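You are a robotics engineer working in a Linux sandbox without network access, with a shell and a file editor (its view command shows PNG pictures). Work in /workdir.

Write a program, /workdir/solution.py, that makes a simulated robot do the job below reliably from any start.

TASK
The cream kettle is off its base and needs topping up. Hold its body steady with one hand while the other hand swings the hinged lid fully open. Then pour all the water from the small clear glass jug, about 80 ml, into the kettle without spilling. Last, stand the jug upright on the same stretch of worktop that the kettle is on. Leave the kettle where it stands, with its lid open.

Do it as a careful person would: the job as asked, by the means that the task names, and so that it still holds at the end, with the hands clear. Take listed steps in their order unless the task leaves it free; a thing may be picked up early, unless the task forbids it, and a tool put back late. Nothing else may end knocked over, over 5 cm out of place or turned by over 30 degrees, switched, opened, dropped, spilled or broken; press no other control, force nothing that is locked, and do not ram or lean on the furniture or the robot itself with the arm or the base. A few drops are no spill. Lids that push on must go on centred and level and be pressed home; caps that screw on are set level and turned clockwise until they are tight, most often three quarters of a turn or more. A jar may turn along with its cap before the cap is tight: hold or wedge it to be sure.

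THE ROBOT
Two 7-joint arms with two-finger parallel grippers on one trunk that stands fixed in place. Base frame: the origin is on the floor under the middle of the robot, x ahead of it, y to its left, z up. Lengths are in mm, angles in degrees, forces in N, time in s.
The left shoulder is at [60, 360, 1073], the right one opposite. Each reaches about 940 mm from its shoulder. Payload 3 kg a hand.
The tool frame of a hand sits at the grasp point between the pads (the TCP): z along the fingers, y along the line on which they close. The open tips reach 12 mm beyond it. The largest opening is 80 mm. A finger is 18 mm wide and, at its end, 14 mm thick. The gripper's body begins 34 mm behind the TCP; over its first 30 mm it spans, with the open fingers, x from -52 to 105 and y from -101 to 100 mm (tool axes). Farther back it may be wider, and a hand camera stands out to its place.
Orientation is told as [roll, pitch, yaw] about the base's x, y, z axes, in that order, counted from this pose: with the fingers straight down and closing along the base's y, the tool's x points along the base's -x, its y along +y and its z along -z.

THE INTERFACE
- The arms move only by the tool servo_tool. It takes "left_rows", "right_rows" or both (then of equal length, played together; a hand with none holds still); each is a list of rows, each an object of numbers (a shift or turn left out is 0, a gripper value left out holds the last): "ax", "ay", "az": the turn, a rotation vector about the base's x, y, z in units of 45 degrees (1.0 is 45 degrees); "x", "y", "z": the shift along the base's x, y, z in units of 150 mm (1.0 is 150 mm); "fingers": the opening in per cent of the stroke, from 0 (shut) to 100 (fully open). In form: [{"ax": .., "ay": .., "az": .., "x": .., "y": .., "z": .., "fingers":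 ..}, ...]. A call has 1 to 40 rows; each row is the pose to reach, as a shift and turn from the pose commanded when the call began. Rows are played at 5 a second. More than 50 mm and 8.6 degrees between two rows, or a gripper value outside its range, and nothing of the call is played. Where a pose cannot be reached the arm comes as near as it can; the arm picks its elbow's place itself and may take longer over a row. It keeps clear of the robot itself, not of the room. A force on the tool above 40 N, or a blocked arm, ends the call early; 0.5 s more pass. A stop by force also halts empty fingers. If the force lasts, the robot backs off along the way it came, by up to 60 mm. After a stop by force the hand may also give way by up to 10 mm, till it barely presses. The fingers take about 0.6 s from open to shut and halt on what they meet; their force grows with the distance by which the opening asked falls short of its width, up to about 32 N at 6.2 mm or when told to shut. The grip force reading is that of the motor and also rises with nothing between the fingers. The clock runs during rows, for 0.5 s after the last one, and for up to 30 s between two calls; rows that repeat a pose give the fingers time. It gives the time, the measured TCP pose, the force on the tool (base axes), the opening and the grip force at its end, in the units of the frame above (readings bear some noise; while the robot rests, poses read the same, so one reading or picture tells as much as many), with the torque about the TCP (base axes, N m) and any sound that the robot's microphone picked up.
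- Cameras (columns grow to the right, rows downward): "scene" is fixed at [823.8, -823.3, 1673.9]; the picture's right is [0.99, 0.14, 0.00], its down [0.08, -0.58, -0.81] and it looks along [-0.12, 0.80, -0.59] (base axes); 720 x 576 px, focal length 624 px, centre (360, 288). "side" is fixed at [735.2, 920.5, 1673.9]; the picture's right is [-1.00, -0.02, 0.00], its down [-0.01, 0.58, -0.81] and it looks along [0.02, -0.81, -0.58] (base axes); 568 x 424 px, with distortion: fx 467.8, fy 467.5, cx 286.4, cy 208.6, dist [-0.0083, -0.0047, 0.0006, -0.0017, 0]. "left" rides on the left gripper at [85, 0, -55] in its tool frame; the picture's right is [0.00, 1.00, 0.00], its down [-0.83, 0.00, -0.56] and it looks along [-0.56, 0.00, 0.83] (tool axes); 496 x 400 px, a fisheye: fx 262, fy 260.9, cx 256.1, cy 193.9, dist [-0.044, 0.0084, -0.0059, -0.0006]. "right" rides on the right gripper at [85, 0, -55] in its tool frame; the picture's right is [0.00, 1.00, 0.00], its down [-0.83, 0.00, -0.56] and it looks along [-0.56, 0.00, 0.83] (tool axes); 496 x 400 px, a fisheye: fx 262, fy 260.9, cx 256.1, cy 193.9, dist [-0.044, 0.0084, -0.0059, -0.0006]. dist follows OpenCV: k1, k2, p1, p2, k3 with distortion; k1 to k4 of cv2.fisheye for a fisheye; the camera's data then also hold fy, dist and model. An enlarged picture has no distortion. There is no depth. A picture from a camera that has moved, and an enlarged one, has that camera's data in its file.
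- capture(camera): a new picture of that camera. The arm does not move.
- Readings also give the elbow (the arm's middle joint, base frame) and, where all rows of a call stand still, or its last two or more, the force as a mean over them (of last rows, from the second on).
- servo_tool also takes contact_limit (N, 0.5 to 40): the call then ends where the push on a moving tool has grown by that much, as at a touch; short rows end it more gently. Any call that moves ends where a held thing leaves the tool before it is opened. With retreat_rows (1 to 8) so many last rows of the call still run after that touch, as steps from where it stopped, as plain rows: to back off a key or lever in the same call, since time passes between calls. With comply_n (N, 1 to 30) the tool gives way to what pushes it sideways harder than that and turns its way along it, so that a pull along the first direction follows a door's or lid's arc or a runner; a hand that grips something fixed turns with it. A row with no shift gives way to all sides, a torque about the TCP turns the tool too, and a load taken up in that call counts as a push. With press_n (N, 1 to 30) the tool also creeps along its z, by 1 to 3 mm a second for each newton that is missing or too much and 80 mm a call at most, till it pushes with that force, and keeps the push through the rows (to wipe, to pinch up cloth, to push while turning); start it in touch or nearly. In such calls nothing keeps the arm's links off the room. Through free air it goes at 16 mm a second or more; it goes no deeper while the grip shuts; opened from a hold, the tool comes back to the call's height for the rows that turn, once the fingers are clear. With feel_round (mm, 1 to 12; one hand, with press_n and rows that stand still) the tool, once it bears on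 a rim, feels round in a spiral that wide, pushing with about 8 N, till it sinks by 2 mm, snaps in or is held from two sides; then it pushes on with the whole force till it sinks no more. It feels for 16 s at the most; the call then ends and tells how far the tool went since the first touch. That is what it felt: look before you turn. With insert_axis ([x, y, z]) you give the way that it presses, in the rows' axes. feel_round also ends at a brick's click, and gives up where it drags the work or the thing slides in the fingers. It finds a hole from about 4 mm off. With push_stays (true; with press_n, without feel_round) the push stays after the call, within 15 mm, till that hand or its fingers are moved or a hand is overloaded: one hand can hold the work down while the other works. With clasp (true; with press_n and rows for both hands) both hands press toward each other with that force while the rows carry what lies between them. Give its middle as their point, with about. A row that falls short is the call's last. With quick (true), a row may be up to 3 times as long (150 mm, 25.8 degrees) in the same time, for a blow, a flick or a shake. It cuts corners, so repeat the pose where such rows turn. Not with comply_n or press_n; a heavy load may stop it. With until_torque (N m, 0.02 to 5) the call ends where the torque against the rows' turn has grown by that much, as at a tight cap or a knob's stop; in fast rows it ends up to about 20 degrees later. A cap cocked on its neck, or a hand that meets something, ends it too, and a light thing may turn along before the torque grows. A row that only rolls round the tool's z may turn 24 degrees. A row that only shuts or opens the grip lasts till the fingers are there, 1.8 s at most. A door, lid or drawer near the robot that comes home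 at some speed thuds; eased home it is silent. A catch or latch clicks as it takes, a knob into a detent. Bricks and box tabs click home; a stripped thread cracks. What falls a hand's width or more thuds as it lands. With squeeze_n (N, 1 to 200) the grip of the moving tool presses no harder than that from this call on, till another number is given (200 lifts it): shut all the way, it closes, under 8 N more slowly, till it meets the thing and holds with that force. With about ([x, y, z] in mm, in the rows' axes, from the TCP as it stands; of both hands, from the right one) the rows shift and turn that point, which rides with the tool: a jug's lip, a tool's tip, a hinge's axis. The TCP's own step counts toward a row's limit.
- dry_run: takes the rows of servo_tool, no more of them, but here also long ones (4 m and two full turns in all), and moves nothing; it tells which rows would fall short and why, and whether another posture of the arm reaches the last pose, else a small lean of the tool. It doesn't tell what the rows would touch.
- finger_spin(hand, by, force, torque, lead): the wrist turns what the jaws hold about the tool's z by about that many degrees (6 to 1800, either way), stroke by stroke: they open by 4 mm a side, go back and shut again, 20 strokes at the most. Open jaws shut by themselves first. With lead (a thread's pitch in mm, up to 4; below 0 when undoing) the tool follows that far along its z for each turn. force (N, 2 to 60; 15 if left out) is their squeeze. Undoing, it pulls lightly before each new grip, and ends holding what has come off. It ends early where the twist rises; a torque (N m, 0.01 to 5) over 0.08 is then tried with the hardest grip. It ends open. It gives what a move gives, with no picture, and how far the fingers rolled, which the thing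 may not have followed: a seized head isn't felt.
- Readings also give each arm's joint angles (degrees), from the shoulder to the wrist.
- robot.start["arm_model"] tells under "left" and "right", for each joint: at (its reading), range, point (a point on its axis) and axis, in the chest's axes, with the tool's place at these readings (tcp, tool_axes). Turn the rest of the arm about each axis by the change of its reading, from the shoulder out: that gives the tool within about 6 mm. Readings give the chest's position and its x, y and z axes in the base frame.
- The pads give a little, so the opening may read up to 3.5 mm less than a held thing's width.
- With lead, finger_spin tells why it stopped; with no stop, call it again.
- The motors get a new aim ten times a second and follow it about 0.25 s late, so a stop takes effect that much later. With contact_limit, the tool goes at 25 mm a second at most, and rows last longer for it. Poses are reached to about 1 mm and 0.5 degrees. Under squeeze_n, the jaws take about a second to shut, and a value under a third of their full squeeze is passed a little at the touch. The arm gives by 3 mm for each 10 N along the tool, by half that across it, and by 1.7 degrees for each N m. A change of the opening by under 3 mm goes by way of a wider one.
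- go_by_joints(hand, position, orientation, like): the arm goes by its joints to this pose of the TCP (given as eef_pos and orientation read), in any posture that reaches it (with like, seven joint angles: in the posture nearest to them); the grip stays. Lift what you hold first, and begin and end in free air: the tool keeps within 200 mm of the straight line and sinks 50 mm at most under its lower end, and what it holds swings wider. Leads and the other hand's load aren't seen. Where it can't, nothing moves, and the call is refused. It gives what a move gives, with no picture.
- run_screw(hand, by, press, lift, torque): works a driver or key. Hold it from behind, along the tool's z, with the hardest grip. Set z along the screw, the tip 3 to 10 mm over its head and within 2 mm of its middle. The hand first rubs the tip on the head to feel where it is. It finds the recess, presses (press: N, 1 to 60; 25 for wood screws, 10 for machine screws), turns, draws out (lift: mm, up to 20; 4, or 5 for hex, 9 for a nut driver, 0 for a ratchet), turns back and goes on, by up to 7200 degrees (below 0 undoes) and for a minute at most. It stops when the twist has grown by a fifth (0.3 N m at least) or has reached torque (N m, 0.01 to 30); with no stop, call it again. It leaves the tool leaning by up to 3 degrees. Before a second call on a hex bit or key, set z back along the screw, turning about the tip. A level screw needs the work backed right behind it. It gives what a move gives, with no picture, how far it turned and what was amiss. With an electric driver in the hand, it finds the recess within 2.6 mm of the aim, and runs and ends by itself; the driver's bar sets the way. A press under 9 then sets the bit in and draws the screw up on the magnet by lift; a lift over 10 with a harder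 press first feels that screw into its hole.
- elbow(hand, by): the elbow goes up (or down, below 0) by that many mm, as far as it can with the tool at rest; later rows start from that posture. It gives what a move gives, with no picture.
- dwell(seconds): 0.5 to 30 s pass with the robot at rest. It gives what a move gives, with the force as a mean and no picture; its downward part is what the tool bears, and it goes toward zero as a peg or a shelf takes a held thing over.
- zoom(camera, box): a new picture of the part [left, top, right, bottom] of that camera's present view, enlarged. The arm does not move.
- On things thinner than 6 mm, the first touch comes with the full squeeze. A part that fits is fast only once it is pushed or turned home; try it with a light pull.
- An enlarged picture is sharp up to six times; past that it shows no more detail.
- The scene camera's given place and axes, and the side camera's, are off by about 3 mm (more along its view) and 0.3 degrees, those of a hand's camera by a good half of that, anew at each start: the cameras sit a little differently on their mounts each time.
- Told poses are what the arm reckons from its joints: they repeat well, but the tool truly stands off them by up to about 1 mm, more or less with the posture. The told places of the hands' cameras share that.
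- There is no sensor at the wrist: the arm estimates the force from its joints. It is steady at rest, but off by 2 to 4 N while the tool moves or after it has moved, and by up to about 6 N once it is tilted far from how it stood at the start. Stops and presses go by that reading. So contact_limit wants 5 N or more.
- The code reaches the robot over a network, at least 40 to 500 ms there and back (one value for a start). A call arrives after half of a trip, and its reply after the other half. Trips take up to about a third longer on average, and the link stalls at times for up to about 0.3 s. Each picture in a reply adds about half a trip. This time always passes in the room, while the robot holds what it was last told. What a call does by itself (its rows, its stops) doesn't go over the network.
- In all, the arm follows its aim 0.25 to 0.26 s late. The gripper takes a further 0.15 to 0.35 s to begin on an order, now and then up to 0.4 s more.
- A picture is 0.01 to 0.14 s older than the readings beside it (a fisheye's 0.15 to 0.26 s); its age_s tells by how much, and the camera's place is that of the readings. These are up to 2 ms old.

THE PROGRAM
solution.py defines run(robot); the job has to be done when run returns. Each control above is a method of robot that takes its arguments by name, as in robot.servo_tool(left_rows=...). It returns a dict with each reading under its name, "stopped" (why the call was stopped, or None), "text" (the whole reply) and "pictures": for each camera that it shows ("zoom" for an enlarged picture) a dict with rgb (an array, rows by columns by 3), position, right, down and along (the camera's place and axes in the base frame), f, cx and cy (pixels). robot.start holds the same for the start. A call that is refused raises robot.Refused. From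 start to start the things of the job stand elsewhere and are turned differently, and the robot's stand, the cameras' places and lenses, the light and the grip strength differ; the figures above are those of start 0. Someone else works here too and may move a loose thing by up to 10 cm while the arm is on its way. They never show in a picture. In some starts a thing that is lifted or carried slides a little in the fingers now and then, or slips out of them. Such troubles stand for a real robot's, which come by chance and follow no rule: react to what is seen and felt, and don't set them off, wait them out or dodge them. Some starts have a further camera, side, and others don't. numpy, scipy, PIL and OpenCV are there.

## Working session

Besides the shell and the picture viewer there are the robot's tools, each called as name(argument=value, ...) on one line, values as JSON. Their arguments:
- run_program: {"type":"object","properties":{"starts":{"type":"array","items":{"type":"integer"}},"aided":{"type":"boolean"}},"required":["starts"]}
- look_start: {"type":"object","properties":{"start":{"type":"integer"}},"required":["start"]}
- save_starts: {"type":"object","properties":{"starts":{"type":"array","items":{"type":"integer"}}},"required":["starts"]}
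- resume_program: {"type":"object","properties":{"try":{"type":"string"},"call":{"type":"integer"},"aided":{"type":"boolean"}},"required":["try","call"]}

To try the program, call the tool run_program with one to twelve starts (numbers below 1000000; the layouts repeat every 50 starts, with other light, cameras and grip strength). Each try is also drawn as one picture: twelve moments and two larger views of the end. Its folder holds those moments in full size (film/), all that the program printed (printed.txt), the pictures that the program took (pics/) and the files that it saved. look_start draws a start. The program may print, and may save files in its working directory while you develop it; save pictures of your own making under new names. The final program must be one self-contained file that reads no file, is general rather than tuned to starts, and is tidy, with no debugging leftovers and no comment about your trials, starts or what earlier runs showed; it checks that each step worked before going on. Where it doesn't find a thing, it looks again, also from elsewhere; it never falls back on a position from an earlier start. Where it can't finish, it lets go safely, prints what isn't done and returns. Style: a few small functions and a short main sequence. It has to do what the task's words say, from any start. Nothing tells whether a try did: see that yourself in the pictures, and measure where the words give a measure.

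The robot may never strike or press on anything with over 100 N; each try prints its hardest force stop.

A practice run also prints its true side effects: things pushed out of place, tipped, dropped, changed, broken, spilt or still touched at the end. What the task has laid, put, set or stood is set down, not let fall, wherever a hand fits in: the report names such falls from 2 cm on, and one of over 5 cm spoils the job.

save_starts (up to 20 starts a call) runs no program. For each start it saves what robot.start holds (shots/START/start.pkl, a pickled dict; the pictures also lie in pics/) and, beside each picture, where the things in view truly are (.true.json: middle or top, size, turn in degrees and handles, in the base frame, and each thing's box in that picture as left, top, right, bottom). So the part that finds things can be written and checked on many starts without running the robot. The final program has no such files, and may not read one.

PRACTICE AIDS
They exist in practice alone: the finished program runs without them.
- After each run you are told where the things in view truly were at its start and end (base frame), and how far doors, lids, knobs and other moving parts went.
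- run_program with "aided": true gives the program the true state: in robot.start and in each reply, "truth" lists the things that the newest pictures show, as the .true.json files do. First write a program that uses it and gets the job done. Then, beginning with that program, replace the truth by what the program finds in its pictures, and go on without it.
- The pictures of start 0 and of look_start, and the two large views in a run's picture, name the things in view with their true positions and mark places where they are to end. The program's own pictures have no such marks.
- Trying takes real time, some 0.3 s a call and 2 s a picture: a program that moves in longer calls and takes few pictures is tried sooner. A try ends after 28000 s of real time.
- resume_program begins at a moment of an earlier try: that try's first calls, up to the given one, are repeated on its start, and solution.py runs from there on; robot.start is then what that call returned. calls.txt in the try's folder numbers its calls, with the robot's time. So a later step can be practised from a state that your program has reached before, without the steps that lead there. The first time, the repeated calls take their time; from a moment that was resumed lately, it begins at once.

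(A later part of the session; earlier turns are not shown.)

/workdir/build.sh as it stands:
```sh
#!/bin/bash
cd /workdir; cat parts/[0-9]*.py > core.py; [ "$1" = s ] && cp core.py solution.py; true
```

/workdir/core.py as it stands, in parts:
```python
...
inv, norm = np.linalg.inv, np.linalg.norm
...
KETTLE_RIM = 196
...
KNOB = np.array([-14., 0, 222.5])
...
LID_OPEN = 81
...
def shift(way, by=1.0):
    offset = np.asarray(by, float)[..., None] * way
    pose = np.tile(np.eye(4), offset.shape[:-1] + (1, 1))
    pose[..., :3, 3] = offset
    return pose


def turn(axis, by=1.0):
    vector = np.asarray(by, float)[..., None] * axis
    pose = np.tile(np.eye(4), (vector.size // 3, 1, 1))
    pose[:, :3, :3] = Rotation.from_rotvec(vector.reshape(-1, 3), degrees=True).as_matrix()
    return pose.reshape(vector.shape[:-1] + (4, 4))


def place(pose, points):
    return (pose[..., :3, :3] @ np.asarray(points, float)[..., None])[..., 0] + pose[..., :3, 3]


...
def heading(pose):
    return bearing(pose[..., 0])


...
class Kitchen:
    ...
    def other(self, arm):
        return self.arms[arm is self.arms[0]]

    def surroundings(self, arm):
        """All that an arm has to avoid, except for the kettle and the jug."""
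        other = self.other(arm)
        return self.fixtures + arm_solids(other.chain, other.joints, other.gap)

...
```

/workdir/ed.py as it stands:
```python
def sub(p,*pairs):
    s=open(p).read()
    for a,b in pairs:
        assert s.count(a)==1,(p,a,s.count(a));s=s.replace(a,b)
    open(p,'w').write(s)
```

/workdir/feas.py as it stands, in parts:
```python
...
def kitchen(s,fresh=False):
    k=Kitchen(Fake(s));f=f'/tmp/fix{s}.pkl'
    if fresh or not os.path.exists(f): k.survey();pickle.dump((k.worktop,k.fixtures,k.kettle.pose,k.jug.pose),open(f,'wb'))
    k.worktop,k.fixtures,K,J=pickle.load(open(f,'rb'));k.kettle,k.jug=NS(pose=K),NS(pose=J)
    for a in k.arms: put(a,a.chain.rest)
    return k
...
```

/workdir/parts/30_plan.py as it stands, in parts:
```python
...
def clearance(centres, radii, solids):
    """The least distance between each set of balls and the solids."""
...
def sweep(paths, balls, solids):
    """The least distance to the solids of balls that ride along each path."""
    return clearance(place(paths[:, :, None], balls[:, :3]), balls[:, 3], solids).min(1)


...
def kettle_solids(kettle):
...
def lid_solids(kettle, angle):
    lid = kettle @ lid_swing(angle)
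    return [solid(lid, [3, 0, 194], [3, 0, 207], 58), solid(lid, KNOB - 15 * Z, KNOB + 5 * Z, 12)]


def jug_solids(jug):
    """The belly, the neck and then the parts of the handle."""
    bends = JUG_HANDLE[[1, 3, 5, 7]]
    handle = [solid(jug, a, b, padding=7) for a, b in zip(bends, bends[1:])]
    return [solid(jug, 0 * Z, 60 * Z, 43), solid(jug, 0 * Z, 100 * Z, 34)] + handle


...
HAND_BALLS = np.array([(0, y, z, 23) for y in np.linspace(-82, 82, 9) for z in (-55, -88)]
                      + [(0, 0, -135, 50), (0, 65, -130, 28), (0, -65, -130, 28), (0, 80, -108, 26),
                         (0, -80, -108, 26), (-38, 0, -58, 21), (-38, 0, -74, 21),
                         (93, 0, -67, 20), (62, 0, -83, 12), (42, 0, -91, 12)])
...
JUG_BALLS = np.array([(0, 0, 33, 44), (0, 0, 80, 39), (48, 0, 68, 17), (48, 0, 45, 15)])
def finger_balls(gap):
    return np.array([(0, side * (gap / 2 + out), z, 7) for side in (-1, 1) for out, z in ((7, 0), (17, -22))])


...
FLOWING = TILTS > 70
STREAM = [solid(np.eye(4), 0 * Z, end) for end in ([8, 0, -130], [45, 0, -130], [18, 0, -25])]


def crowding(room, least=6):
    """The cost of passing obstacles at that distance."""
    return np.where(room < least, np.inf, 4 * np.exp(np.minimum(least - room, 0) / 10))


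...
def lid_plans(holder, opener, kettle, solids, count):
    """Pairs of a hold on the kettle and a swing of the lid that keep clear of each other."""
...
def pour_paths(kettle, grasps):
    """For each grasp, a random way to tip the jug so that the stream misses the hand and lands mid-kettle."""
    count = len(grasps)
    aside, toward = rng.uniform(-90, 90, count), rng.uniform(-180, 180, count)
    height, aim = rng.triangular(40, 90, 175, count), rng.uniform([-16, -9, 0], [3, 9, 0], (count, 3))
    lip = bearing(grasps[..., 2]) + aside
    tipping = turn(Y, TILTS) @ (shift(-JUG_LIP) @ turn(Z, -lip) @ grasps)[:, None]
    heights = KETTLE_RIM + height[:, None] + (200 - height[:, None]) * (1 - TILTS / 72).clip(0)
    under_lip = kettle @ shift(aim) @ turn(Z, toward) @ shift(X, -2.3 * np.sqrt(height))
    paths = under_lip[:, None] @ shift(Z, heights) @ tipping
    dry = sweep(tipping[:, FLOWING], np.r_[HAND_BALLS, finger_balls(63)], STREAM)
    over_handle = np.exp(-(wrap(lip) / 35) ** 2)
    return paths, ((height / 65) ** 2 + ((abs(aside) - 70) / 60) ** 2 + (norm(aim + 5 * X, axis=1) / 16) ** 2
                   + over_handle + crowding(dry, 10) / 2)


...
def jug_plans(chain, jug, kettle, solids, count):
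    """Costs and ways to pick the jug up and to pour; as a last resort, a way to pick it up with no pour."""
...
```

View /tmp/fz.png

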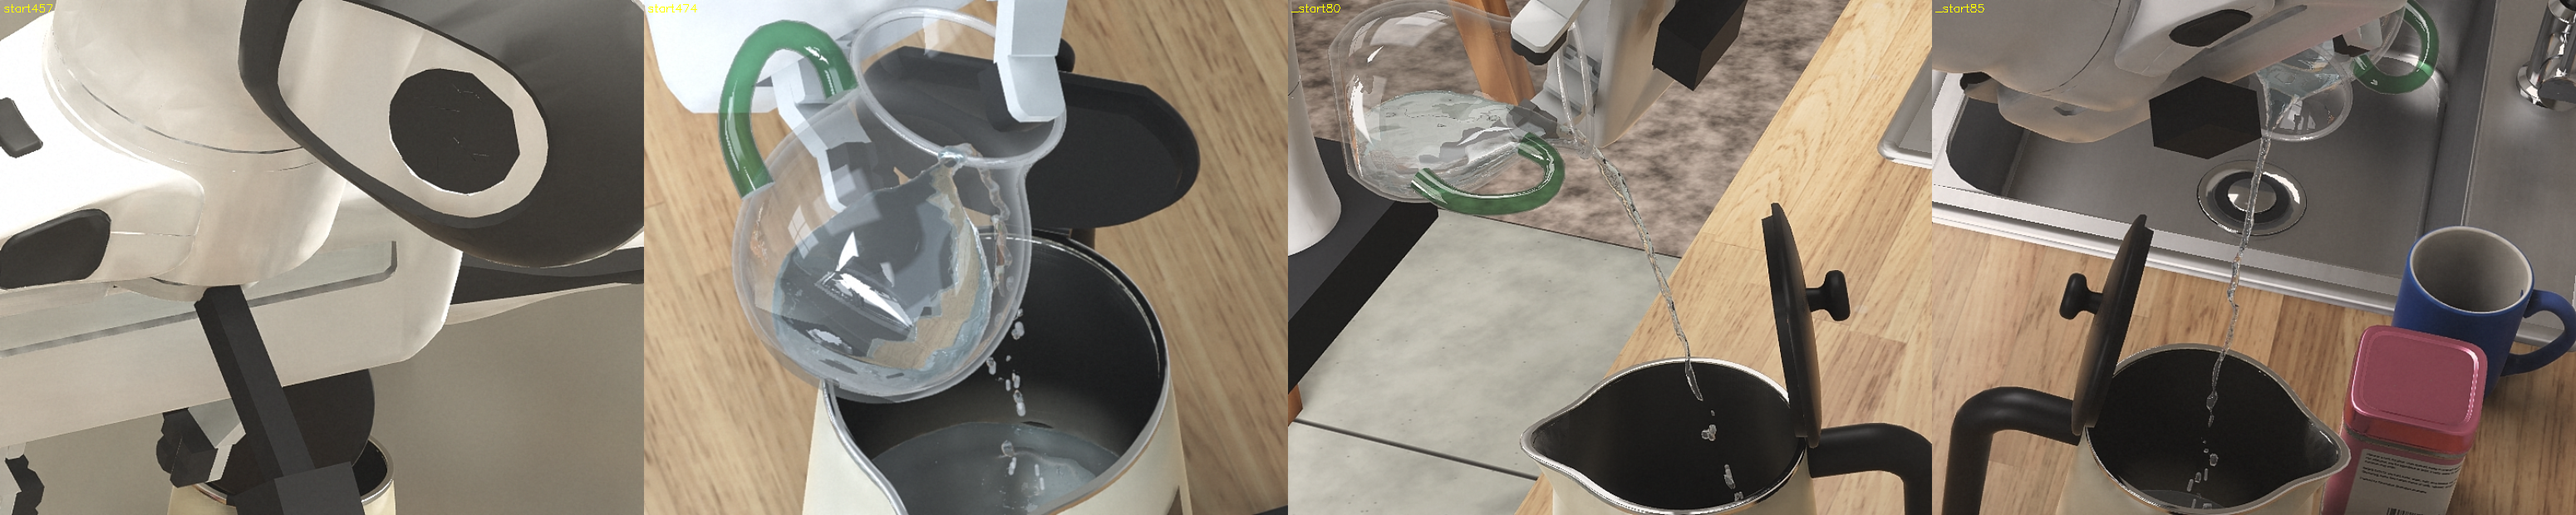

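```bash
cd /workdir && python - <<'E'
from ed import sub
sub('parts/30_plan.py',
('''    dry = sweep(tipping[:, FLOWING], np.r_[HAND_BALLS, finger_balls(63)], STREAM)
''','''    dry = np.minimum(sweep(tipping[:, FLOWING], np.r_[HAND_BALLS, finger_balls(63)], STREAM),
                     sweep(under_lip[:, None], DRIP, lid_solids(kettle, LID_OPEN)))
'''),
('''[18, 0, -25])]
''','''[18, 0, -25])]
DRIP = np.array([(0, 0, KETTLE_RIM + 110, 10)])    # where a drop from the lip passes the top of the open lid
'''),
('''    return paths, ((height / 65) ** 2 + ((abs(aside) - 70) / 60) ** 2 + (norm(aim + 5 * X, axis=1) / 16) ** 2
                   + over_handle + crowding(dry, 10) / 2)
''','''    return paths, ((height / 65) ** 2 + (height / 135) ** 8 + ((abs(aside) - 70) / 60) ** 2
                   + (norm(aim + 5 * X, axis=1) / 16) ** 2 + over_handle + crowding(dry, 10) / 2)
'''),
('so that the stream misses the hand and lands mid-kettle','so that the stream misses hand and lid and lands mid-kettle'))
E
./build.sh; export OMP_NUM_THREADS=1
cat > syn2.py <<'E'
from feas import *
def make(n):
    r=np.random.default_rng(n+1000)
    while True:
        i=r.integers(0,40);k=kitchen(i);W=k.worktop
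        K=W@shift(np.r_[r.uniform(-250,80),r.uniform(-280,250),0])@turn(Z,r.uniform(0,360));J=W@shift(np.r_[r.uniform(-250,60),r.uniform(-300,360),0])@turn(Z,r.uniform(0,360))
        d=lambda p:np.hypot(p[0]-60,abs(p[1])-360)
        if d(place(K,KNOB))>840 or d(place(K,[120,0,0]))>800 or d(J[:3,3])>830 or norm(K[:3,3]-J[:3,3])>560: continue
        if clearance(place(K,[[0,0,60],[120,0,80]]),np.array([78,15]),k.fixtures[1:])<20: continue
        if clearance(place(J,JUG_BALLS[:,:3]),JUG_BALLS[:,3],k.fixtures[1:]+kettle_solids(K))>45:
            k.kettle.pose,k.jug.pose=K,J;return i,k
if __name__=='__main__':
  for n in eval(sys.argv[1]):
    i,k=make(n);K,J=k.kettle.pose,k.jug.pose;S=k.fixtures+jug_solids(J);c=[];l=[]
    for r1,count in enumerate((400,1500,1500,1500)):
        l+=[p[0] for a in k.arms for p in lid_plans(a.chain,k.other(a).chain,K,S,count)]
        if l: break
    for r,count in enumerate((300,700,1500,1500,1500)):
        c+=[p[0] for a in k.arms for p in jug_plans(a.chain,J,K,k.surroundings(a),count)]
        if c and min(c)<20: break
    print('ok' if r<2 and r1<2 else 'HARD',n,i,K[:2,3].round(),round(heading(K)),J[:2,3].round(),round(heading(J)),'lid',r1,round(min(l+[99]),1),'jug',r,round(min(c+[99]),1),flush=True)
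E
(timeout 570 python syn2.py 'range(0,200)' > /tmp/a.txt &  timeout 570 python syn2.py 'range(200,400)' > /tmp/b.txt; wait; cat /tmp/a.txt /tmp/b.txt | wc -l; grep -h HARD /tmp/a.txt /tmp/b.txt)
```

```text
196
HARD 14 23 [727. 222.] -3 [ 693. -120.] -56 lid 3 99 jug 0 6.7
HARD 16 28 [ 756. -142.] -49 [803.  72.] -13 lid 3 21.3 jug 0 8.8
HARD 56 16 [ 790. -205.] -175 [767. 309.] -176 lid 0 5.9 jug 4 21.5
HARD 80 36 [ 695. -140.] -62 [ 876. -254.] -33 lid 0 10.6 jug 4 99
HARD 81 19 [284. 565.] 25 [550. 432.] 173 lid 3 99 jug 0 10.2
HARD 83 22 [722. 164.] 23 [ 629. -148.] 11 lid 2 22.2 jug 0 7.8
HARD 205 2 [718. 112.] 39 [620. 382.] -67 lid 2 21.3 jug 0 11.1
HARD 229 13 [811.  96.] 142 [ 602. -107.] -90 lid 0 6.8 jug 2 12.6
```

```bash
cd /workdir && ./build.sh s && awk 'length>120' solution.py
```

```text
(no output)
```

run_program(starts=[535,585,530,537,507,524,518,504,526,517,513,534])

```text
start 535: the program ran to its end; ended at 251 s after 92 calls; force stops 0; side effects: none; picture: runs/042_start535/film.png
truly, at the start (base frame, mm): kettle middle [812.0, 129.0, 1008.0], turned -179.0 degrees; kettle lid middle [840.0, 128.0, 1109.0], turned to -0.0 degrees (shut 0.0, open 82.0); glass jug middle [579.0, 386.0, 960.0], turned 13.0 degrees; right sink unit worktop top [788.0, 27.0, 910.0], turned -90.0 degrees
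truly, at the end (base frame, mm): kettle middle [811.0, 129.0, 1008.0], turned -179.0 degrees; kettle lid middle [790.0, 128.0, 1166.0], turned to 81.8 degrees (shut 0.0, open 82.0); glass jug middle [585.0, 316.0, 960.0], turned -4.0 degrees; right sink unit worktop top [788.0, 27.0, 910.0], turned -90.0 degrees
truly, parts that move: kettle lid turns from 0 (shut) to 82 (open) degrees: -0 at the start, -0 to 81.9 on the way, 81.8 at the end; kettle switch turns from 0 (shut) to 14 (open) degrees: -0 at the start, -0 to -0 on the way, 0 at the end; sink unit cupboard drawer slides from 0 (shut) to 475 (open) mm: 0 at the start, 0 to 0 on the way, 0 at the end; tap spout turns from 0 (shut) to 60 (open) degrees: 0 at the start, 0 to 0 on the way, 0 at the end
Done.

start 585: the program ran to its end; ended at 227 s after 93 calls; force stops 0; side effects: none; picture: runs/042_start585/film.png
truly, at the start (base frame, mm): kettle middle [812.0, 129.0, 1008.0], turned -179.0 degrees; kettle lid middle [840.0, 128.0, 1109.0], turned to -0.0 degrees (shut 0.0, open 82.0); glass jug middle [579.0, 386.0, 960.0], turned 13.0 degrees; right sink unit worktop top [788.0, 27.0, 910.0], turned -90.0 degrees
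truly, at the end (base frame, mm): kettle middle [812.0, 130.0, 1008.0], turned -179.0 degrees; kettle lid middle [790.0, 129.0, 1166.0], turned to 81.8 degrees (shut 0.0, open 82.0); glass jug middle [589.0, 334.0, 960.0], turned -2.0 degrees; right sink unit worktop top [788.0, 27.0, 910.0], turned -90.0 degrees
truly, parts that move: kettle lid turns from 0 (shut) to 82 (open) degrees: -0 at the start, -0 to 82 on the way, 81.8 at the end; kettle switch turns from 0 (shut) to 14 (open) degrees: -0 at the start, -0 to -0 on the way, 0 at the end; sink unit cupboard drawer slides from 0 (shut) to 475 (open) mm: 0 at the start, 0 to 0 on the way, 0 at the end; tap spout turns from 0 (shut) to 60 (open) degrees: 0 at the start, 0 to 0 on the way, 0 at the end
Done.

start 530: the program ran to its end; ended at 206 s after 92 calls; force stops 0; side effects: none; picture: runs/042_start530/film.png
truly, at the start (base frame, mm): kettle middle [715.0, -168.0, 1008.0], turned 24.0 degrees; kettle lid middle [689.0, -179.0, 1109.0], turned to -0.0 degrees (shut 0.0, open 82.0); glass jug middle [784.0, 304.0, 960.0], turned -22.0 degrees; right sink unit worktop top [838.0, -22.0, 910.0], turned -90.0 degrees
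truly, at the end (base frame, mm): kettle middle [714.0, -168.0, 1008.0], turned 24.0 degrees; kettle lid middle [734.0, -159.0, 1166.0], turned to 81.8 degrees (shut 0.0, open 82.0); glass jug middle [790.0, 269.0, 960.0], turned -10.0 degrees; right sink unit worktop top [838.0, -22.0, 910.0], turned -90.0 degrees
truly, parts that move: kettle lid turns from 0 (shut) to 82 (open) degrees: -0 at the start, -0 to 82 on the way, 81.8 at the end; kettle switch turns from 0 (shut) to 14 (open) degrees: -0 at the start, -0 to -0 on the way, 0 at the end; sink unit cupboard drawer slides from 0 (shut) to 475 (open) mm: 0 at the start, 0 to 0 on the way, 0 at the end; tap spout turns from 0 (shut) to 60 (open) degrees: 0 at the start, 0 to 0 on the way, 0 at the end; tap lever turns from 0 (shut) to 40 (open) degrees: 0 at the start, 0 to 0 on the way, 0 at the end
Done.

start 537: the program ran to its end; ended at 207 s after 84 calls; force stops 0; side effects: none; picture: runs/042_start537/film.png
truly, at the start (base frame, mm): kettle middle [630.0, -57.0, 1008.0], turned -23.0 degrees; kettle lid middle [604.0, -46.0, 1109.0], turned to -0.0 degrees (shut 0.0, open 82.0); glass jug middle [659.0, 261.0, 960.0], turned -73.0 degrees; right sink unit worktop top [788.0, 78.0, 910.0], turned -90.0 degrees
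truly, at the end (base frame, mm): kettle middle [630.0, -57.0, 1008.0], turned -22.0 degrees; kettle lid middle [650.0, -65.0, 1166.0], turned to 81.8 degrees (shut 0.0, open 82.0); glass jug middle [660.0, 260.0, 960.0], turned -74.0 degrees; right sink unit worktop top [788.0, 78.0, 910.0], turned -90.0 degrees
truly, parts that move: kettle lid turns from 0 (shut) to 82 (open) degrees: -0 at the start, -0 to 82 on the way, 81.8 at the end; kettle switch turns from 0 (shut) to 14 (open) degrees: -0 at the start, -0 to -0 on the way, 0 at the end; sink unit cupboard drawer slides from 0 (shut) to 475 (open) mm: 0 at the start, 0 to 0 on the way, 0 at the end
Done.

start 507: the program ran to its end; ended at 225 s after 87 calls; force stops 0; side effects: none; picture: runs/042_start507/film.png
truly, at the start (base frame, mm): kettle middle [688.0, -158.0, 1008.0], turned 106.0 degrees; kettle lid middle [695.0, -185.0, 1109.0], turned to -0.0 degrees (shut 0.0, open 82.0); glass jug middle [622.0, 287.0, 960.0], turned -121.0 degrees; right sink unit worktop top [788.0, 78.0, 910.0], turned -90.0 degrees
truly, at the end (base frame, mm): kettle middle [687.0, -158.0, 1008.0], turned 105.0 degrees; kettle lid middle [681.0, -137.0, 1166.0], turned to 81.8 degrees (shut 0.0, open 82.0); glass jug middle [618.0, 284.0, 960.0], turned -112.0 degrees; right sink unit worktop top [788.0, 78.0, 910.0], turned -90.0 degrees
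truly, parts that move: kettle lid turns from 0 (shut) to 82 (open) degrees: -0 at the start, -0 to 81.8 on the way, 81.8 at the end; kettle switch turns from 0 (shut) to 14 (open) degrees: -0 at the start, -0 to -0 on the way, 0 at the end; sink unit cupboard drawer slides from 0 (shut) to 475 (open) mm: 0 at the start, 0 to 0 on the way, 0 at the end
Done.

start 524: the program ran to its end; ended at 226 s after 88 calls; force stops 0; side effects: none; picture: runs/042_start524/film.png
truly, at the start (base frame, mm): kettle middle [604.0, 18.0, 1008.0], turned 58.0 degrees; kettle lid middle [588.0, -6.0, 1109.0], turned to -0.0 degrees (shut 0.0, open 82.0); glass jug middle [799.0, 170.0, 960.0], turned 177.0 degrees; right sink unit worktop top [788.0, -22.0, 910.0], turned -90.0 degrees
truly, at the end (base frame, mm): kettle middle [604.0, 18.0, 1008.0], turned 59.0 degrees; kettle lid middle [615.0, 37.0, 1166.0], turned to 81.8 degrees (shut 0.0, open 82.0); glass jug middle [751.0, 253.0, 960.0], turned 171.0 degrees; right sink unit worktop top [788.0, -22.0, 910.0], turned -90.0 degrees
truly, parts that move: kettle lid turns from 0 (shut) to 82 (open) degrees: -0 at the start, -0 to 81.8 on the way, 81.8 at the end; kettle switch turns from 0 (shut) to 14 (open) degrees: -0 at the start, -0 to -0 on the way, 0 at the end; sink unit cupboard drawer slides from 0 (shut) to 475 (open) mm: 0 at the start, 0 to 0 on the way, 0 at the end; tap spout turns from 0 (shut) to 60 (open) degrees: 0 at the start, 0 to 0 on the way, 0 at the end; tap lever turns from 0 (shut) to 40 (open) degrees: 0 at the start, 0 to 0 on the way, 0 at the end
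Done.

start 518: the program ran to its end; ended at 221 s after 91 calls; force stops 0; side effects: none; picture: runs/042_start518/film.png
truly, at the start (base frame, mm): kettle middle [658.0, -8.0, 1008.0], turned -153.0 degrees; kettle lid middle [683.0, 4.0, 1109.0], turned to -0.0 degrees (shut 0.0, open 82.0); glass jug middle [559.0, 299.0, 960.0], turned 100.0 degrees; right sink unit worktop top [788.0, -22.0, 910.0], turned -90.0 degrees
truly, at the end (base frame, mm): kettle middle [658.0, -8.0, 1008.0], turned -153.0 degrees; kettle lid middle [639.0, -19.0, 1166.0], turned to 81.8 degrees (shut 0.0, open 82.0); glass jug middle [565.0, 289.0, 960.0], turned 90.0 degrees; right sink unit worktop top [788.0, -22.0, 910.0], turned -90.0 degrees
truly, parts that move: kettle lid turns from 0 (shut) to 82 (open) degrees: -0 at the start, -0 to 81.9 on the way, 81.8 at the end; kettle switch turns from 0 (shut) to 14 (open) degrees: -0 at the start, -0 to -0 on the way, 0 at the end; sink unit cupboard drawer slides from 0 (shut) to 475 (open) mm: 0 at the start, 0 to 0 on the way, 0 at the end
Done.

start 504: the program ran to its end; ended at 209 s after 87 calls; force stops 0; side effects: none; picture: runs/042_start504/film.png
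truly, at the start (base frame, mm): kettle middle [627.0, 20.0, 1008.0], turned -134.0 degrees; kettle lid middle [647.0, 40.0, 1109.0], turned to -0.0 degrees (shut 0.0, open 82.0); glass jug middle [517.0, 401.0, 960.0], turned 91.0 degrees; right sink unit worktop top [788.0, 78.0, 910.0], turned -90.0 degrees
truly, at the end (base frame, mm): kettle middle [629.0, 20.0, 1008.0], turned -135.0 degrees; kettle lid middle [614.0, 4.0, 1166.0], turned to 81.8 degrees (shut 0.0, open 82.0); glass jug middle [588.0, 364.0, 960.0], turned 70.0 degrees; right sink unit worktop top [788.0, 78.0, 910.0], turned -90.0 degrees
truly, parts that move: kettle lid turns from 0 (shut) to 82 (open) degrees: -0 at the start, -0 to 82 on the way, 81.8 at the end; kettle switch turns from 0 (shut) to 14 (open) degrees: -0 at the start, -0 to -0 on the way, 0 at the end; sink unit cupboard drawer slides from 0 (shut) to 475 (open) mm: 0 at the start, 0 to 0 on the way, 0 at the end
Done.

start 526: the program ran to its end; ended at 207 s after 84 calls; force stops 0; side effects: none; picture: runs/042_start526/film.png
truly, at the start (base frame, mm): kettle middle [596.0, -152.0, 1008.0], turned -160.0 degrees; kettle lid middle [622.0, -143.0, 1109.0], turned to -0.0 degrees (shut 0.0, open 82.0); glass jug middle [677.0, 390.0, 960.0], turned -38.0 degrees; right sink unit worktop top [788.0, 78.0, 910.0], turned -90.0 degrees
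truly, at the end (base frame, mm): kettle middle [595.0, -151.0, 1008.0], turned -159.0 degrees; kettle lid middle [575.0, -159.0, 1166.0], turned to 81.8 degrees (shut 0.0, open 82.0); glass jug middle [687.0, 370.0, 960.0], turned -23.0 degrees; right sink unit worktop top [788.0, 78.0, 910.0], turned -90.0 degrees
truly, parts that move: kettle lid turns from 0 (shut) to 82 (open) degrees: -0 at the start, -0 to 81.9 on the way, 81.8 at the end; kettle switch turns from 0 (shut) to 14 (open) degrees: -0 at the start, -0 to -0 on the way, 0 at the end; sink unit cupboard drawer slides from 0 (shut) to 475 (open) mm: 0 at the start, 0 to 0 on the way, 0 at the end; tap lever turns from 0 (shut) to 40 (open) degrees: 0 at the start, 0 to 0 on the way, 0 at the end; tap spout turns from 0 (shut) to 60 (open) degrees: 0 at the start, 0 to 0 on the way, 0 at the end
Done.

start 517: the program ran to its end; ended at 221 s after 90 calls; force stops 0; side effects: none; picture: runs/042_start517/film.png
truly, at the start (base frame, mm): kettle middle [609.0, 40.0, 1008.0], turned 161.0 degrees; kettle lid middle [636.0, 31.0, 1109.0], turned to -0.0 degrees (shut 0.0, open 82.0); glass jug middle [534.0, 243.0, 960.0], turned 7.0 degrees; right sink unit worktop top [788.0, -22.0, 910.0], turned -90.0 degrees
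truly, at the end (base frame, mm): kettle middle [609.0, 41.0, 1008.0], turned 161.0 degrees; kettle lid middle [589.0, 47.0, 1166.0], turned to 81.8 degrees (shut 0.0, open 82.0); glass jug middle [557.0, 267.0, 960.0], turned 15.0 degrees; right sink unit worktop top [788.0, -22.0, 910.0], turned -90.0 degrees
truly, parts that move: kettle lid turns from 0 (shut) to 82 (open) degrees: -0 at the start, -0 to 81.8 on the way, 81.8 at the end; kettle switch turns from 0 (shut) to 14 (open) degrees: -0 at the start, -0 to -0 on the way, 0 at the end; sink unit cupboard drawer slides from 0 (shut) to 475 (open) mm: 0 at the start, 0 to 0 on the way, 0 at the end
Done.

start 513: the program ran to its end; ended at 229 s after 88 calls; force stops 0; side effects: none; picture: runs/042_start513/film.png
truly, at the start (base frame, mm): kettle middle [657.0, -80.0, 1008.0], turned -157.0 degrees; kettle lid middle [683.0, -70.0, 1109.0], turned to -0.0 degrees (shut 0.0, open 82.0); glass jug middle [773.0, 181.0, 960.0], turned -13.0 degrees; right sink unit worktop top [788.0, 27.0, 910.0], turned -90.0 degrees
truly, at the end (base frame, mm): kettle middle [656.0, -79.0, 1008.0], turned -158.0 degrees; kettle lid middle [637.0, -87.0, 1166.0], turned to 81.8 degrees (shut 0.0, open 82.0); glass jug middle [773.0, 188.0, 960.0], turned -22.0 degrees; right sink unit worktop top [788.0, 27.0, 910.0], turned -90.0 degrees
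truly, parts that move: kettle lid turns from 0 (shut) to 82 (open) degrees: -0 at the start, -0 to 81.8 on the way, 81.8 at the end; kettle switch turns from 0 (shut) to 14 (open) degrees: -0 at the start, -0 to -0 on the way, 0 at the end; sink unit cupboard drawer slides from 0 (shut) to 475 (open) mm: 0 at the start, 0 to 0 on the way, 0 at the end
Done.

start 534: the program ran to its end; ended at 203 s after 83 calls; force stops 0; side effects: none; picture: runs/042_start534/film.png
truly, at the start (base frame, mm): kettle middle [574.0, 14.0, 1008.0], turned 118.0 degrees; kettle lid middle [587.0, -11.0, 1109.0], turned to -0.0 degrees (shut 0.0, open 82.0); glass jug middle [764.0, 37.0, 960.0], turned -92.0 degrees; right sink unit worktop top [788.0, -22.0, 910.0], turned -90.0 degrees
truly, at the end (base frame, mm): kettle middle [575.0, 14.0, 1008.0], turned 118.0 degrees; kettle lid middle [564.0, 33.0, 1166.0], turned to 81.8 degrees (shut 0.0, open 82.0); glass jug middle [772.0, 34.0, 960.0], turned -93.0 degrees; right sink unit worktop top [788.0, -22.0, 910.0], turned -90.0 degrees
truly, parts that move: kettle lid turns from 0 (shut) to 82 (open) degrees: -0 at the start, -0 to 82 on the way, 81.8 at the end; kettle switch turns from 0 (shut) to 14 (open) degrees: -0 at the start, -0 to -0 on the way, 0 at the end; sink unit cupboard drawer slides from 0 (shut) to 475 (open) mm: 0 at the start, 0 to 0 on the way, 0 at the end
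Done.
```

```bash
cd /workdir && cp solution.py good_042.py
```

```text
(no output)
```

run_program(starts=[40,41,42,43,44,45,46,47,48,49])

```text
start 40: the program ran to its end; ended at 296 s after 107 calls; force stops 0; side effects: jug is still touched; picture: runs/043_start40/film.png
truly, at the start (base frame, mm): kettle middle [621.0, -15.0, 1008.0], turned 1.0 degrees; kettle lid middle [593.0, -15.0, 1109.0], turned to -0.0 degrees (shut 0.0, open 82.0); glass jug middle [777.0, 239.0, 960.0], turned 158.0 degrees; right sink unit worktop top [788.0, -22.0, 910.0], turned -90.0 degrees
truly, at the end (base frame, mm): kettle middle [629.0, -15.0, 1008.0], turned -5.0 degrees; kettle lid middle [650.0, -16.0, 1166.0], turned to 81.9 degrees (shut 0.0, open 82.0); glass jug middle [767.0, 11.0, 1070.0], turned 123.0 degrees; right sink unit worktop top [788.0, -22.0, 910.0], turned -90.0 degrees; lid middle [958.0, 151.0, 1017.0], turned -90.0 degrees; kettle switch middle [643.0, -113.0, 932.0], turned to 0.0 degrees (shut 0.0, open 14.0); tea tin middle [958.0, 151.0, 966.0], turned -90.0 degrees; kettle base middle [898.0, -132.0, 921.0], turned -90.0 degrees; sink unit cupboard drawer middle [725.0, -79.0, 778.0], slid to 0.0 (shut 0.0, open 475.0); mug middle [998.0, 271.0, 957.0], turned 0.0 degrees; kettle base cord middle [1050.0, -230.0, 939.0]; kettle base plug middle [1088.0, -270.0, 1060.0], turned -90.0 degrees
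truly, parts that move: kettle lid turns from 0 (shut) to 82 (open) degrees: -0 at the start, -0 to 82 on the way, 81.9 at the end; kettle switch turns from 0 (shut) to 14 (open) degrees: -0 at the start, -0 to -0 on the way, 0 at the end; sink unit cupboard drawer slides from 0 (shut) to 475 (open) mm: 0 at the start, 0 to 0 on the way, 0 at the end; tap lever turns from 0 (shut) to 40 (open) degrees: 0 at the start, 0 to 0 on the way, 0 at the end; tap spout turns from 0 (shut) to 60 (open) degrees: 0 at the start, 0 to 0 on the way, 0 at the end
Setback: the jug met something above the worktop.
Setback: the jug met something above the worktop.
Setback: the jug met something above the worktop.
Setback: the jug met something above the worktop.
Setback: there is no free place for the jug.
Setback: there is no free place for the jug.
Setback: the jug met something above the worktop.
Setback: there is no free place for the jug.
Setback: there is no free place for the jug.
Setback: there is no free place for the jug.
Not done: standing the jug down.

start 41: the program ran to its end; ended at 219 s after 87 calls; force stops 0; side effects: none; picture: runs/043_start41/film.png
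truly, at the start (base frame, mm): kettle middle [593.0, -210.0, 1008.0], turned 153.0 degrees; kettle lid middle [618.0, -223.0, 1109.0], turned to -0.0 degrees (shut 0.0, open 82.0); glass jug middle [583.0, 175.0, 960.0], turned 22.0 degrees; right sink unit worktop top [788.0, -22.0, 910.0], turned -90.0 degrees
truly, at the end (base frame, mm): kettle middle [593.0, -209.0, 1008.0], turned 152.0 degrees; kettle lid middle [573.0, -200.0, 1166.0], turned to 81.8 degrees (shut 0.0, open 82.0); glass jug middle [591.0, 174.0, 960.0], turned 27.0 degrees; right sink unit worktop top [788.0, -22.0, 910.0], turned -90.0 degrees
truly, parts that move: kettle lid turns from 0 (shut) to 82 (open) degrees: -0 at the start, -0 to 81.9 on the way, 81.8 at the end; kettle switch turns from 0 (shut) to 14 (open) degrees: -0 at the start, -0 to -0 on the way, 0 at the end; sink unit cupboard drawer slides from 0 (shut) to 475 (open) mm: 0 at the start, 0 to 0 on the way, 0 at the end
Done.

start 42: the program ran to its end; ended at 226 s after 86 calls; force stops 0; side effects: none; picture: runs/043_start42/film.png
truly, at the start (base frame, mm): kettle middle [648.0, -233.0, 1008.0], turned 59.0 degrees; kettle lid middle [633.0, -257.0, 1109.0], turned to -0.0 degrees (shut 0.0, open 82.0); glass jug middle [565.0, 188.0, 960.0], turned -177.0 degrees; right sink unit worktop top [788.0, 27.0, 910.0], turned -90.0 degrees
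truly, at the end (base frame, mm): kettle middle [648.0, -233.0, 1008.0], turned 58.0 degrees; kettle lid middle [659.0, -214.0, 1166.0], turned to 81.8 degrees (shut 0.0, open 82.0); glass jug middle [569.0, 183.0, 960.0], turned -168.0 degrees; right sink unit worktop top [788.0, 27.0, 910.0], turned -90.0 degrees
truly, parts that move: kettle lid turns from 0 (shut) to 82 (open) degrees: -0 at the start, -0 to 81.9 on the way, 81.8 at the end; kettle switch turns from 0 (shut) to 14 (open) degrees: -0 at the start, -0 to -0 on the way, 0 at the end; sink unit cupboard drawer slides from 0 (shut) to 475 (open) mm: 0 at the start, 0 to 0 on the way, 0 at the end
Done.

start 43: the program ran to its end; ended at 220 s after 85 calls; force stops 0; side effects: none; picture: runs/043_start43/film.png
truly, at the start (base frame, mm): kettle middle [543.0, -293.0, 1008.0], turned 83.0 degrees; kettle lid middle [539.0, -321.0, 1109.0], turned to -0.0 degrees (shut 0.0, open 82.0); glass jug middle [672.0, 194.0, 960.0], turned 41.0 degrees; right sink unit worktop top [788.0, -22.0, 910.0], turned -90.0 degrees
truly, at the end (base frame, mm): kettle middle [544.0, -293.0, 1008.0], turned 82.0 degrees; kettle lid middle [546.0, -271.0, 1166.0], turned to 81.8 degrees (shut 0.0, open 82.0); glass jug middle [669.0, 193.0, 960.0], turned 47.0 degrees; right sink unit worktop top [788.0, -22.0, 910.0], turned -90.0 degrees
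truly, parts that move: kettle lid turns from 0 (shut) to 82 (open) degrees: -0 at the start, -0 to 81.9 on the way, 81.8 at the end; kettle switch turns from 0 (shut) to 14 (open) degrees: -0 at the start, -0 to -0 on the way, 0 at the end; sink unit cupboard drawer slides from 0 (shut) to 475 (open) mm: 0 at the start, 0 to 0 on the way, 0 at the end
Done.

start 44: the program ran to its end; ended at 220 s after 90 calls; force stops 0; side effects: none; picture: runs/043_start44/film.png
truly, at the start (base frame, mm): kettle middle [632.0, -123.0, 1008.0], turned -107.0 degrees; kettle lid middle [641.0, -96.0, 1109.0], turned to -0.0 degrees (shut 0.0, open 82.0); glass jug middle [566.0, 121.0, 960.0], turned -160.0 degrees; right sink unit worktop top [788.0, 27.0, 910.0], turned -90.0 degrees
truly, at the end (base frame, mm): kettle middle [631.0, -124.0, 1008.0], turned -106.0 degrees; kettle lid middle [626.0, -144.0, 1166.0], turned to 81.8 degrees (shut 0.0, open 82.0); glass jug middle [562.0, 128.0, 960.0], turned -155.0 degrees; right sink unit worktop top [788.0, 27.0, 910.0], turned -90.0 degrees
truly, parts that move: kettle lid turns from 0 (shut) to 82 (open) degrees: -0 at the start, -0 to 82 on the way, 81.8 at the end; kettle switch turns from 0 (shut) to 14 (open) degrees: -0 at the start, -0 to -0 on the way, 0 at the end; sink unit cupboard drawer slides from 0 (shut) to 475 (open) mm: 0 at the start, 0 to 0 on the way, 0 at the end
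Done.

start 45: the program ran to its end; ended at 191 s after 73 calls; force stops 0; side effects: jug tipped; spilled 67 ml or g; jug was dropped, not set down; something was spilt; picture: runs/043_start45/film.png
truly, at the start (base frame, mm): kettle middle [658.0, -66.0, 1008.0], turned 46.0 degrees; kettle lid middle [638.0, -86.0, 1109.0], turned to -0.0 degrees (shut 0.0, open 82.0); glass jug middle [645.0, 259.0, 960.0], turned -151.0 degrees; right sink unit worktop top [788.0, 27.0, 910.0], turned -90.0 degrees
truly, at the end (base frame, mm): kettle middle [658.0, -67.0, 1008.0], turned 46.0 degrees; kettle lid middle [672.0, -50.0, 1166.0], turned to 81.9 degrees (shut 0.0, open 82.0); glass jug middle [579.0, 205.0, 943.0], turned -100.0 degrees; right sink unit worktop top [788.0, 27.0, 910.0], turned -90.0 degrees
truly, parts that move: kettle lid turns from 0 (shut) to 82 (open) degrees: -0 at the start, -0 to 81.9 on the way, 81.9 at the end; kettle switch turns from 0 (shut) to 14 (open) degrees: -0 at the start, -0 to -0 on the way, 0 at the end; sink unit cupboard drawer slides from 0 (shut) to 475 (open) mm: 0 at the start, 0 to 0 on the way, 0 at the end
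Setback: the right arm was stopped on its way.
Setback: the jug isn't seen standing.
Setback: the jug isn't seen standing.
Setback: the jug isn't seen standing.
Not done: pouring the water, standing the jug down.

start 46: the program ran to its end; ended at 202 s after 85 calls; force stops 0; side effects: none; picture: runs/043_start46/film.png
truly, at the start (base frame, mm): kettle middle [618.0, -240.0, 1008.0], turned -80.0 degrees; kettle lid middle [613.0, -212.0, 1109.0], turned to -0.0 degrees (shut 0.0, open 82.0); glass jug middle [733.0, 73.0, 960.0], turned -160.0 degrees; right sink unit worktop top [788.0, -22.0, 910.0], turned -90.0 degrees; kettle switch middle [527.0, -281.0, 932.0], turned to -0.0 degrees (shut 0.0, open 14.0)
truly, at the end (base frame, mm): kettle middle [618.0, -240.0, 1008.0], turned -80.0 degrees; kettle lid middle [622.0, -261.0, 1166.0], turned to 81.8 degrees (shut 0.0, open 82.0); glass jug middle [721.0, 76.0, 960.0], turned -151.0 degrees; right sink unit worktop top [788.0, -22.0, 910.0], turned -90.0 degrees
truly, parts that move: kettle lid turns from 0 (shut) to 82 (open) degrees: -0 at the start, -0 to 82 on the way, 81.8 at the end; kettle switch turns from 0 (shut) to 14 (open) degrees: -0 at the start, -0 to -0 on the way, 0 at the end; sink unit cupboard drawer slides from 0 (shut) to 475 (open) mm: 0 at the start, 0 to 0 on the way, 0 at the end
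Done.

start 47: the program ran to its end; ended at 243 s after 88 calls; force stops 0; side effects: none; picture: runs/043_start47/film.png
truly, at the start (base frame, mm): kettle middle [647.0, -301.0, 1008.0], turned 138.0 degrees; kettle lid middle [667.0, -320.0, 1109.0], turned to -0.0 degrees (shut 0.0, open 82.0); glass jug middle [687.0, 126.0, 960.0], turned 41.0 degrees; right sink unit worktop top [838.0, -22.0, 910.0], turned -90.0 degrees
truly, at the end (base frame, mm): kettle middle [647.0, -301.0, 1008.0], turned 137.0 degrees; kettle lid middle [630.0, -286.0, 1166.0], turned to 81.8 degrees (shut 0.0, open 82.0); glass jug middle [687.0, 126.0, 960.0], turned 47.0 degrees; right sink unit worktop top [838.0, -22.0, 910.0], turned -90.0 degrees
truly, parts that move: kettle lid turns from 0 (shut) to 82 (open) degrees: -0 at the start, -0 to 81.9 on the way, 81.8 at the end; kettle switch turns from 0 (shut) to 14 (open) degrees: -0 at the start, -0 to -0 on the way, 0 at the end; sink unit cupboard drawer slides from 0 (shut) to 475 (open) mm: 0 at the start, 0 to 0 on the way, 0 at the end
Done.

start 48: the program ran to its end; ended at 230 s after 93 calls; force stops 0; side effects: none; picture: runs/043_start48/film.png
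truly, at the start (base frame, mm): kettle middle [592.0, -171.0, 1008.0], turned 143.0 degrees; kettle lid middle [614.0, -188.0, 1109.0], turned to -0.0 degrees (shut 0.0, open 82.0); glass jug middle [563.0, 318.0, 960.0], turned 71.0 degrees; right sink unit worktop top [788.0, 27.0, 910.0], turned -90.0 degrees
truly, at the end (base frame, mm): kettle middle [591.0, -171.0, 1008.0], turned 143.0 degrees; kettle lid middle [574.0, -158.0, 1166.0], turned to 81.8 degrees (shut 0.0, open 82.0); glass jug middle [574.0, 313.0, 960.0], turned 62.0 degrees; right sink unit worktop top [788.0, 27.0, 910.0], turned -90.0 degrees
truly, parts that move: kettle lid turns from 0 (shut) to 82 (open) degrees: -0 at the start, -0 to 81.9 on the way, 81.8 at the end; kettle switch turns from 0 (shut) to 14 (open) degrees: -0 at the start, -0 to -0 on the way, 0 at the end; sink unit cupboard drawer slides from 0 (shut) to 475 (open) mm: 0 at the start, 0 to 0 on the way, 0 at the end
Done.

start 49: the program ran to its end; ended at 225 s after 90 calls; force stops 0; side effects: none; picture: runs/043_start49/film.png
truly, at the start (base frame, mm): kettle middle [633.0, -211.0, 1008.0], turned 178.0 degrees; kettle lid middle [661.0, -212.0, 1109.0], turned to -0.0 degrees (shut 0.0, open 82.0); glass jug middle [570.0, -17.0, 960.0], turned -62.0 degrees; right sink unit worktop top [788.0, -22.0, 910.0], turned -90.0 degrees
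truly, at the end (base frame, mm): kettle middle [632.0, -211.0, 1008.0], turned 177.0 degrees; kettle lid middle [611.0, -211.0, 1166.0], turned to 81.8 degrees (shut 0.0, open 82.0); glass jug middle [568.0, 6.0, 960.0], turned -55.0 degrees; right sink unit worktop top [788.0, -22.0, 910.0], turned -90.0 degrees
truly, parts that move: kettle lid turns from 0 (shut) to 82 (open) degrees: -0 at the start, -0 to 81.9 on the way, 81.8 at the end; kettle switch turns from 0 (shut) to 14 (open) degrees: -0 at the start, -0 to -0 on the way, 0 at the end; sink unit cupboard drawer slides from 0 (shut) to 475 (open) mm: 0 at the start, 0 to 0 on the way, 0 at the end
Done.
```

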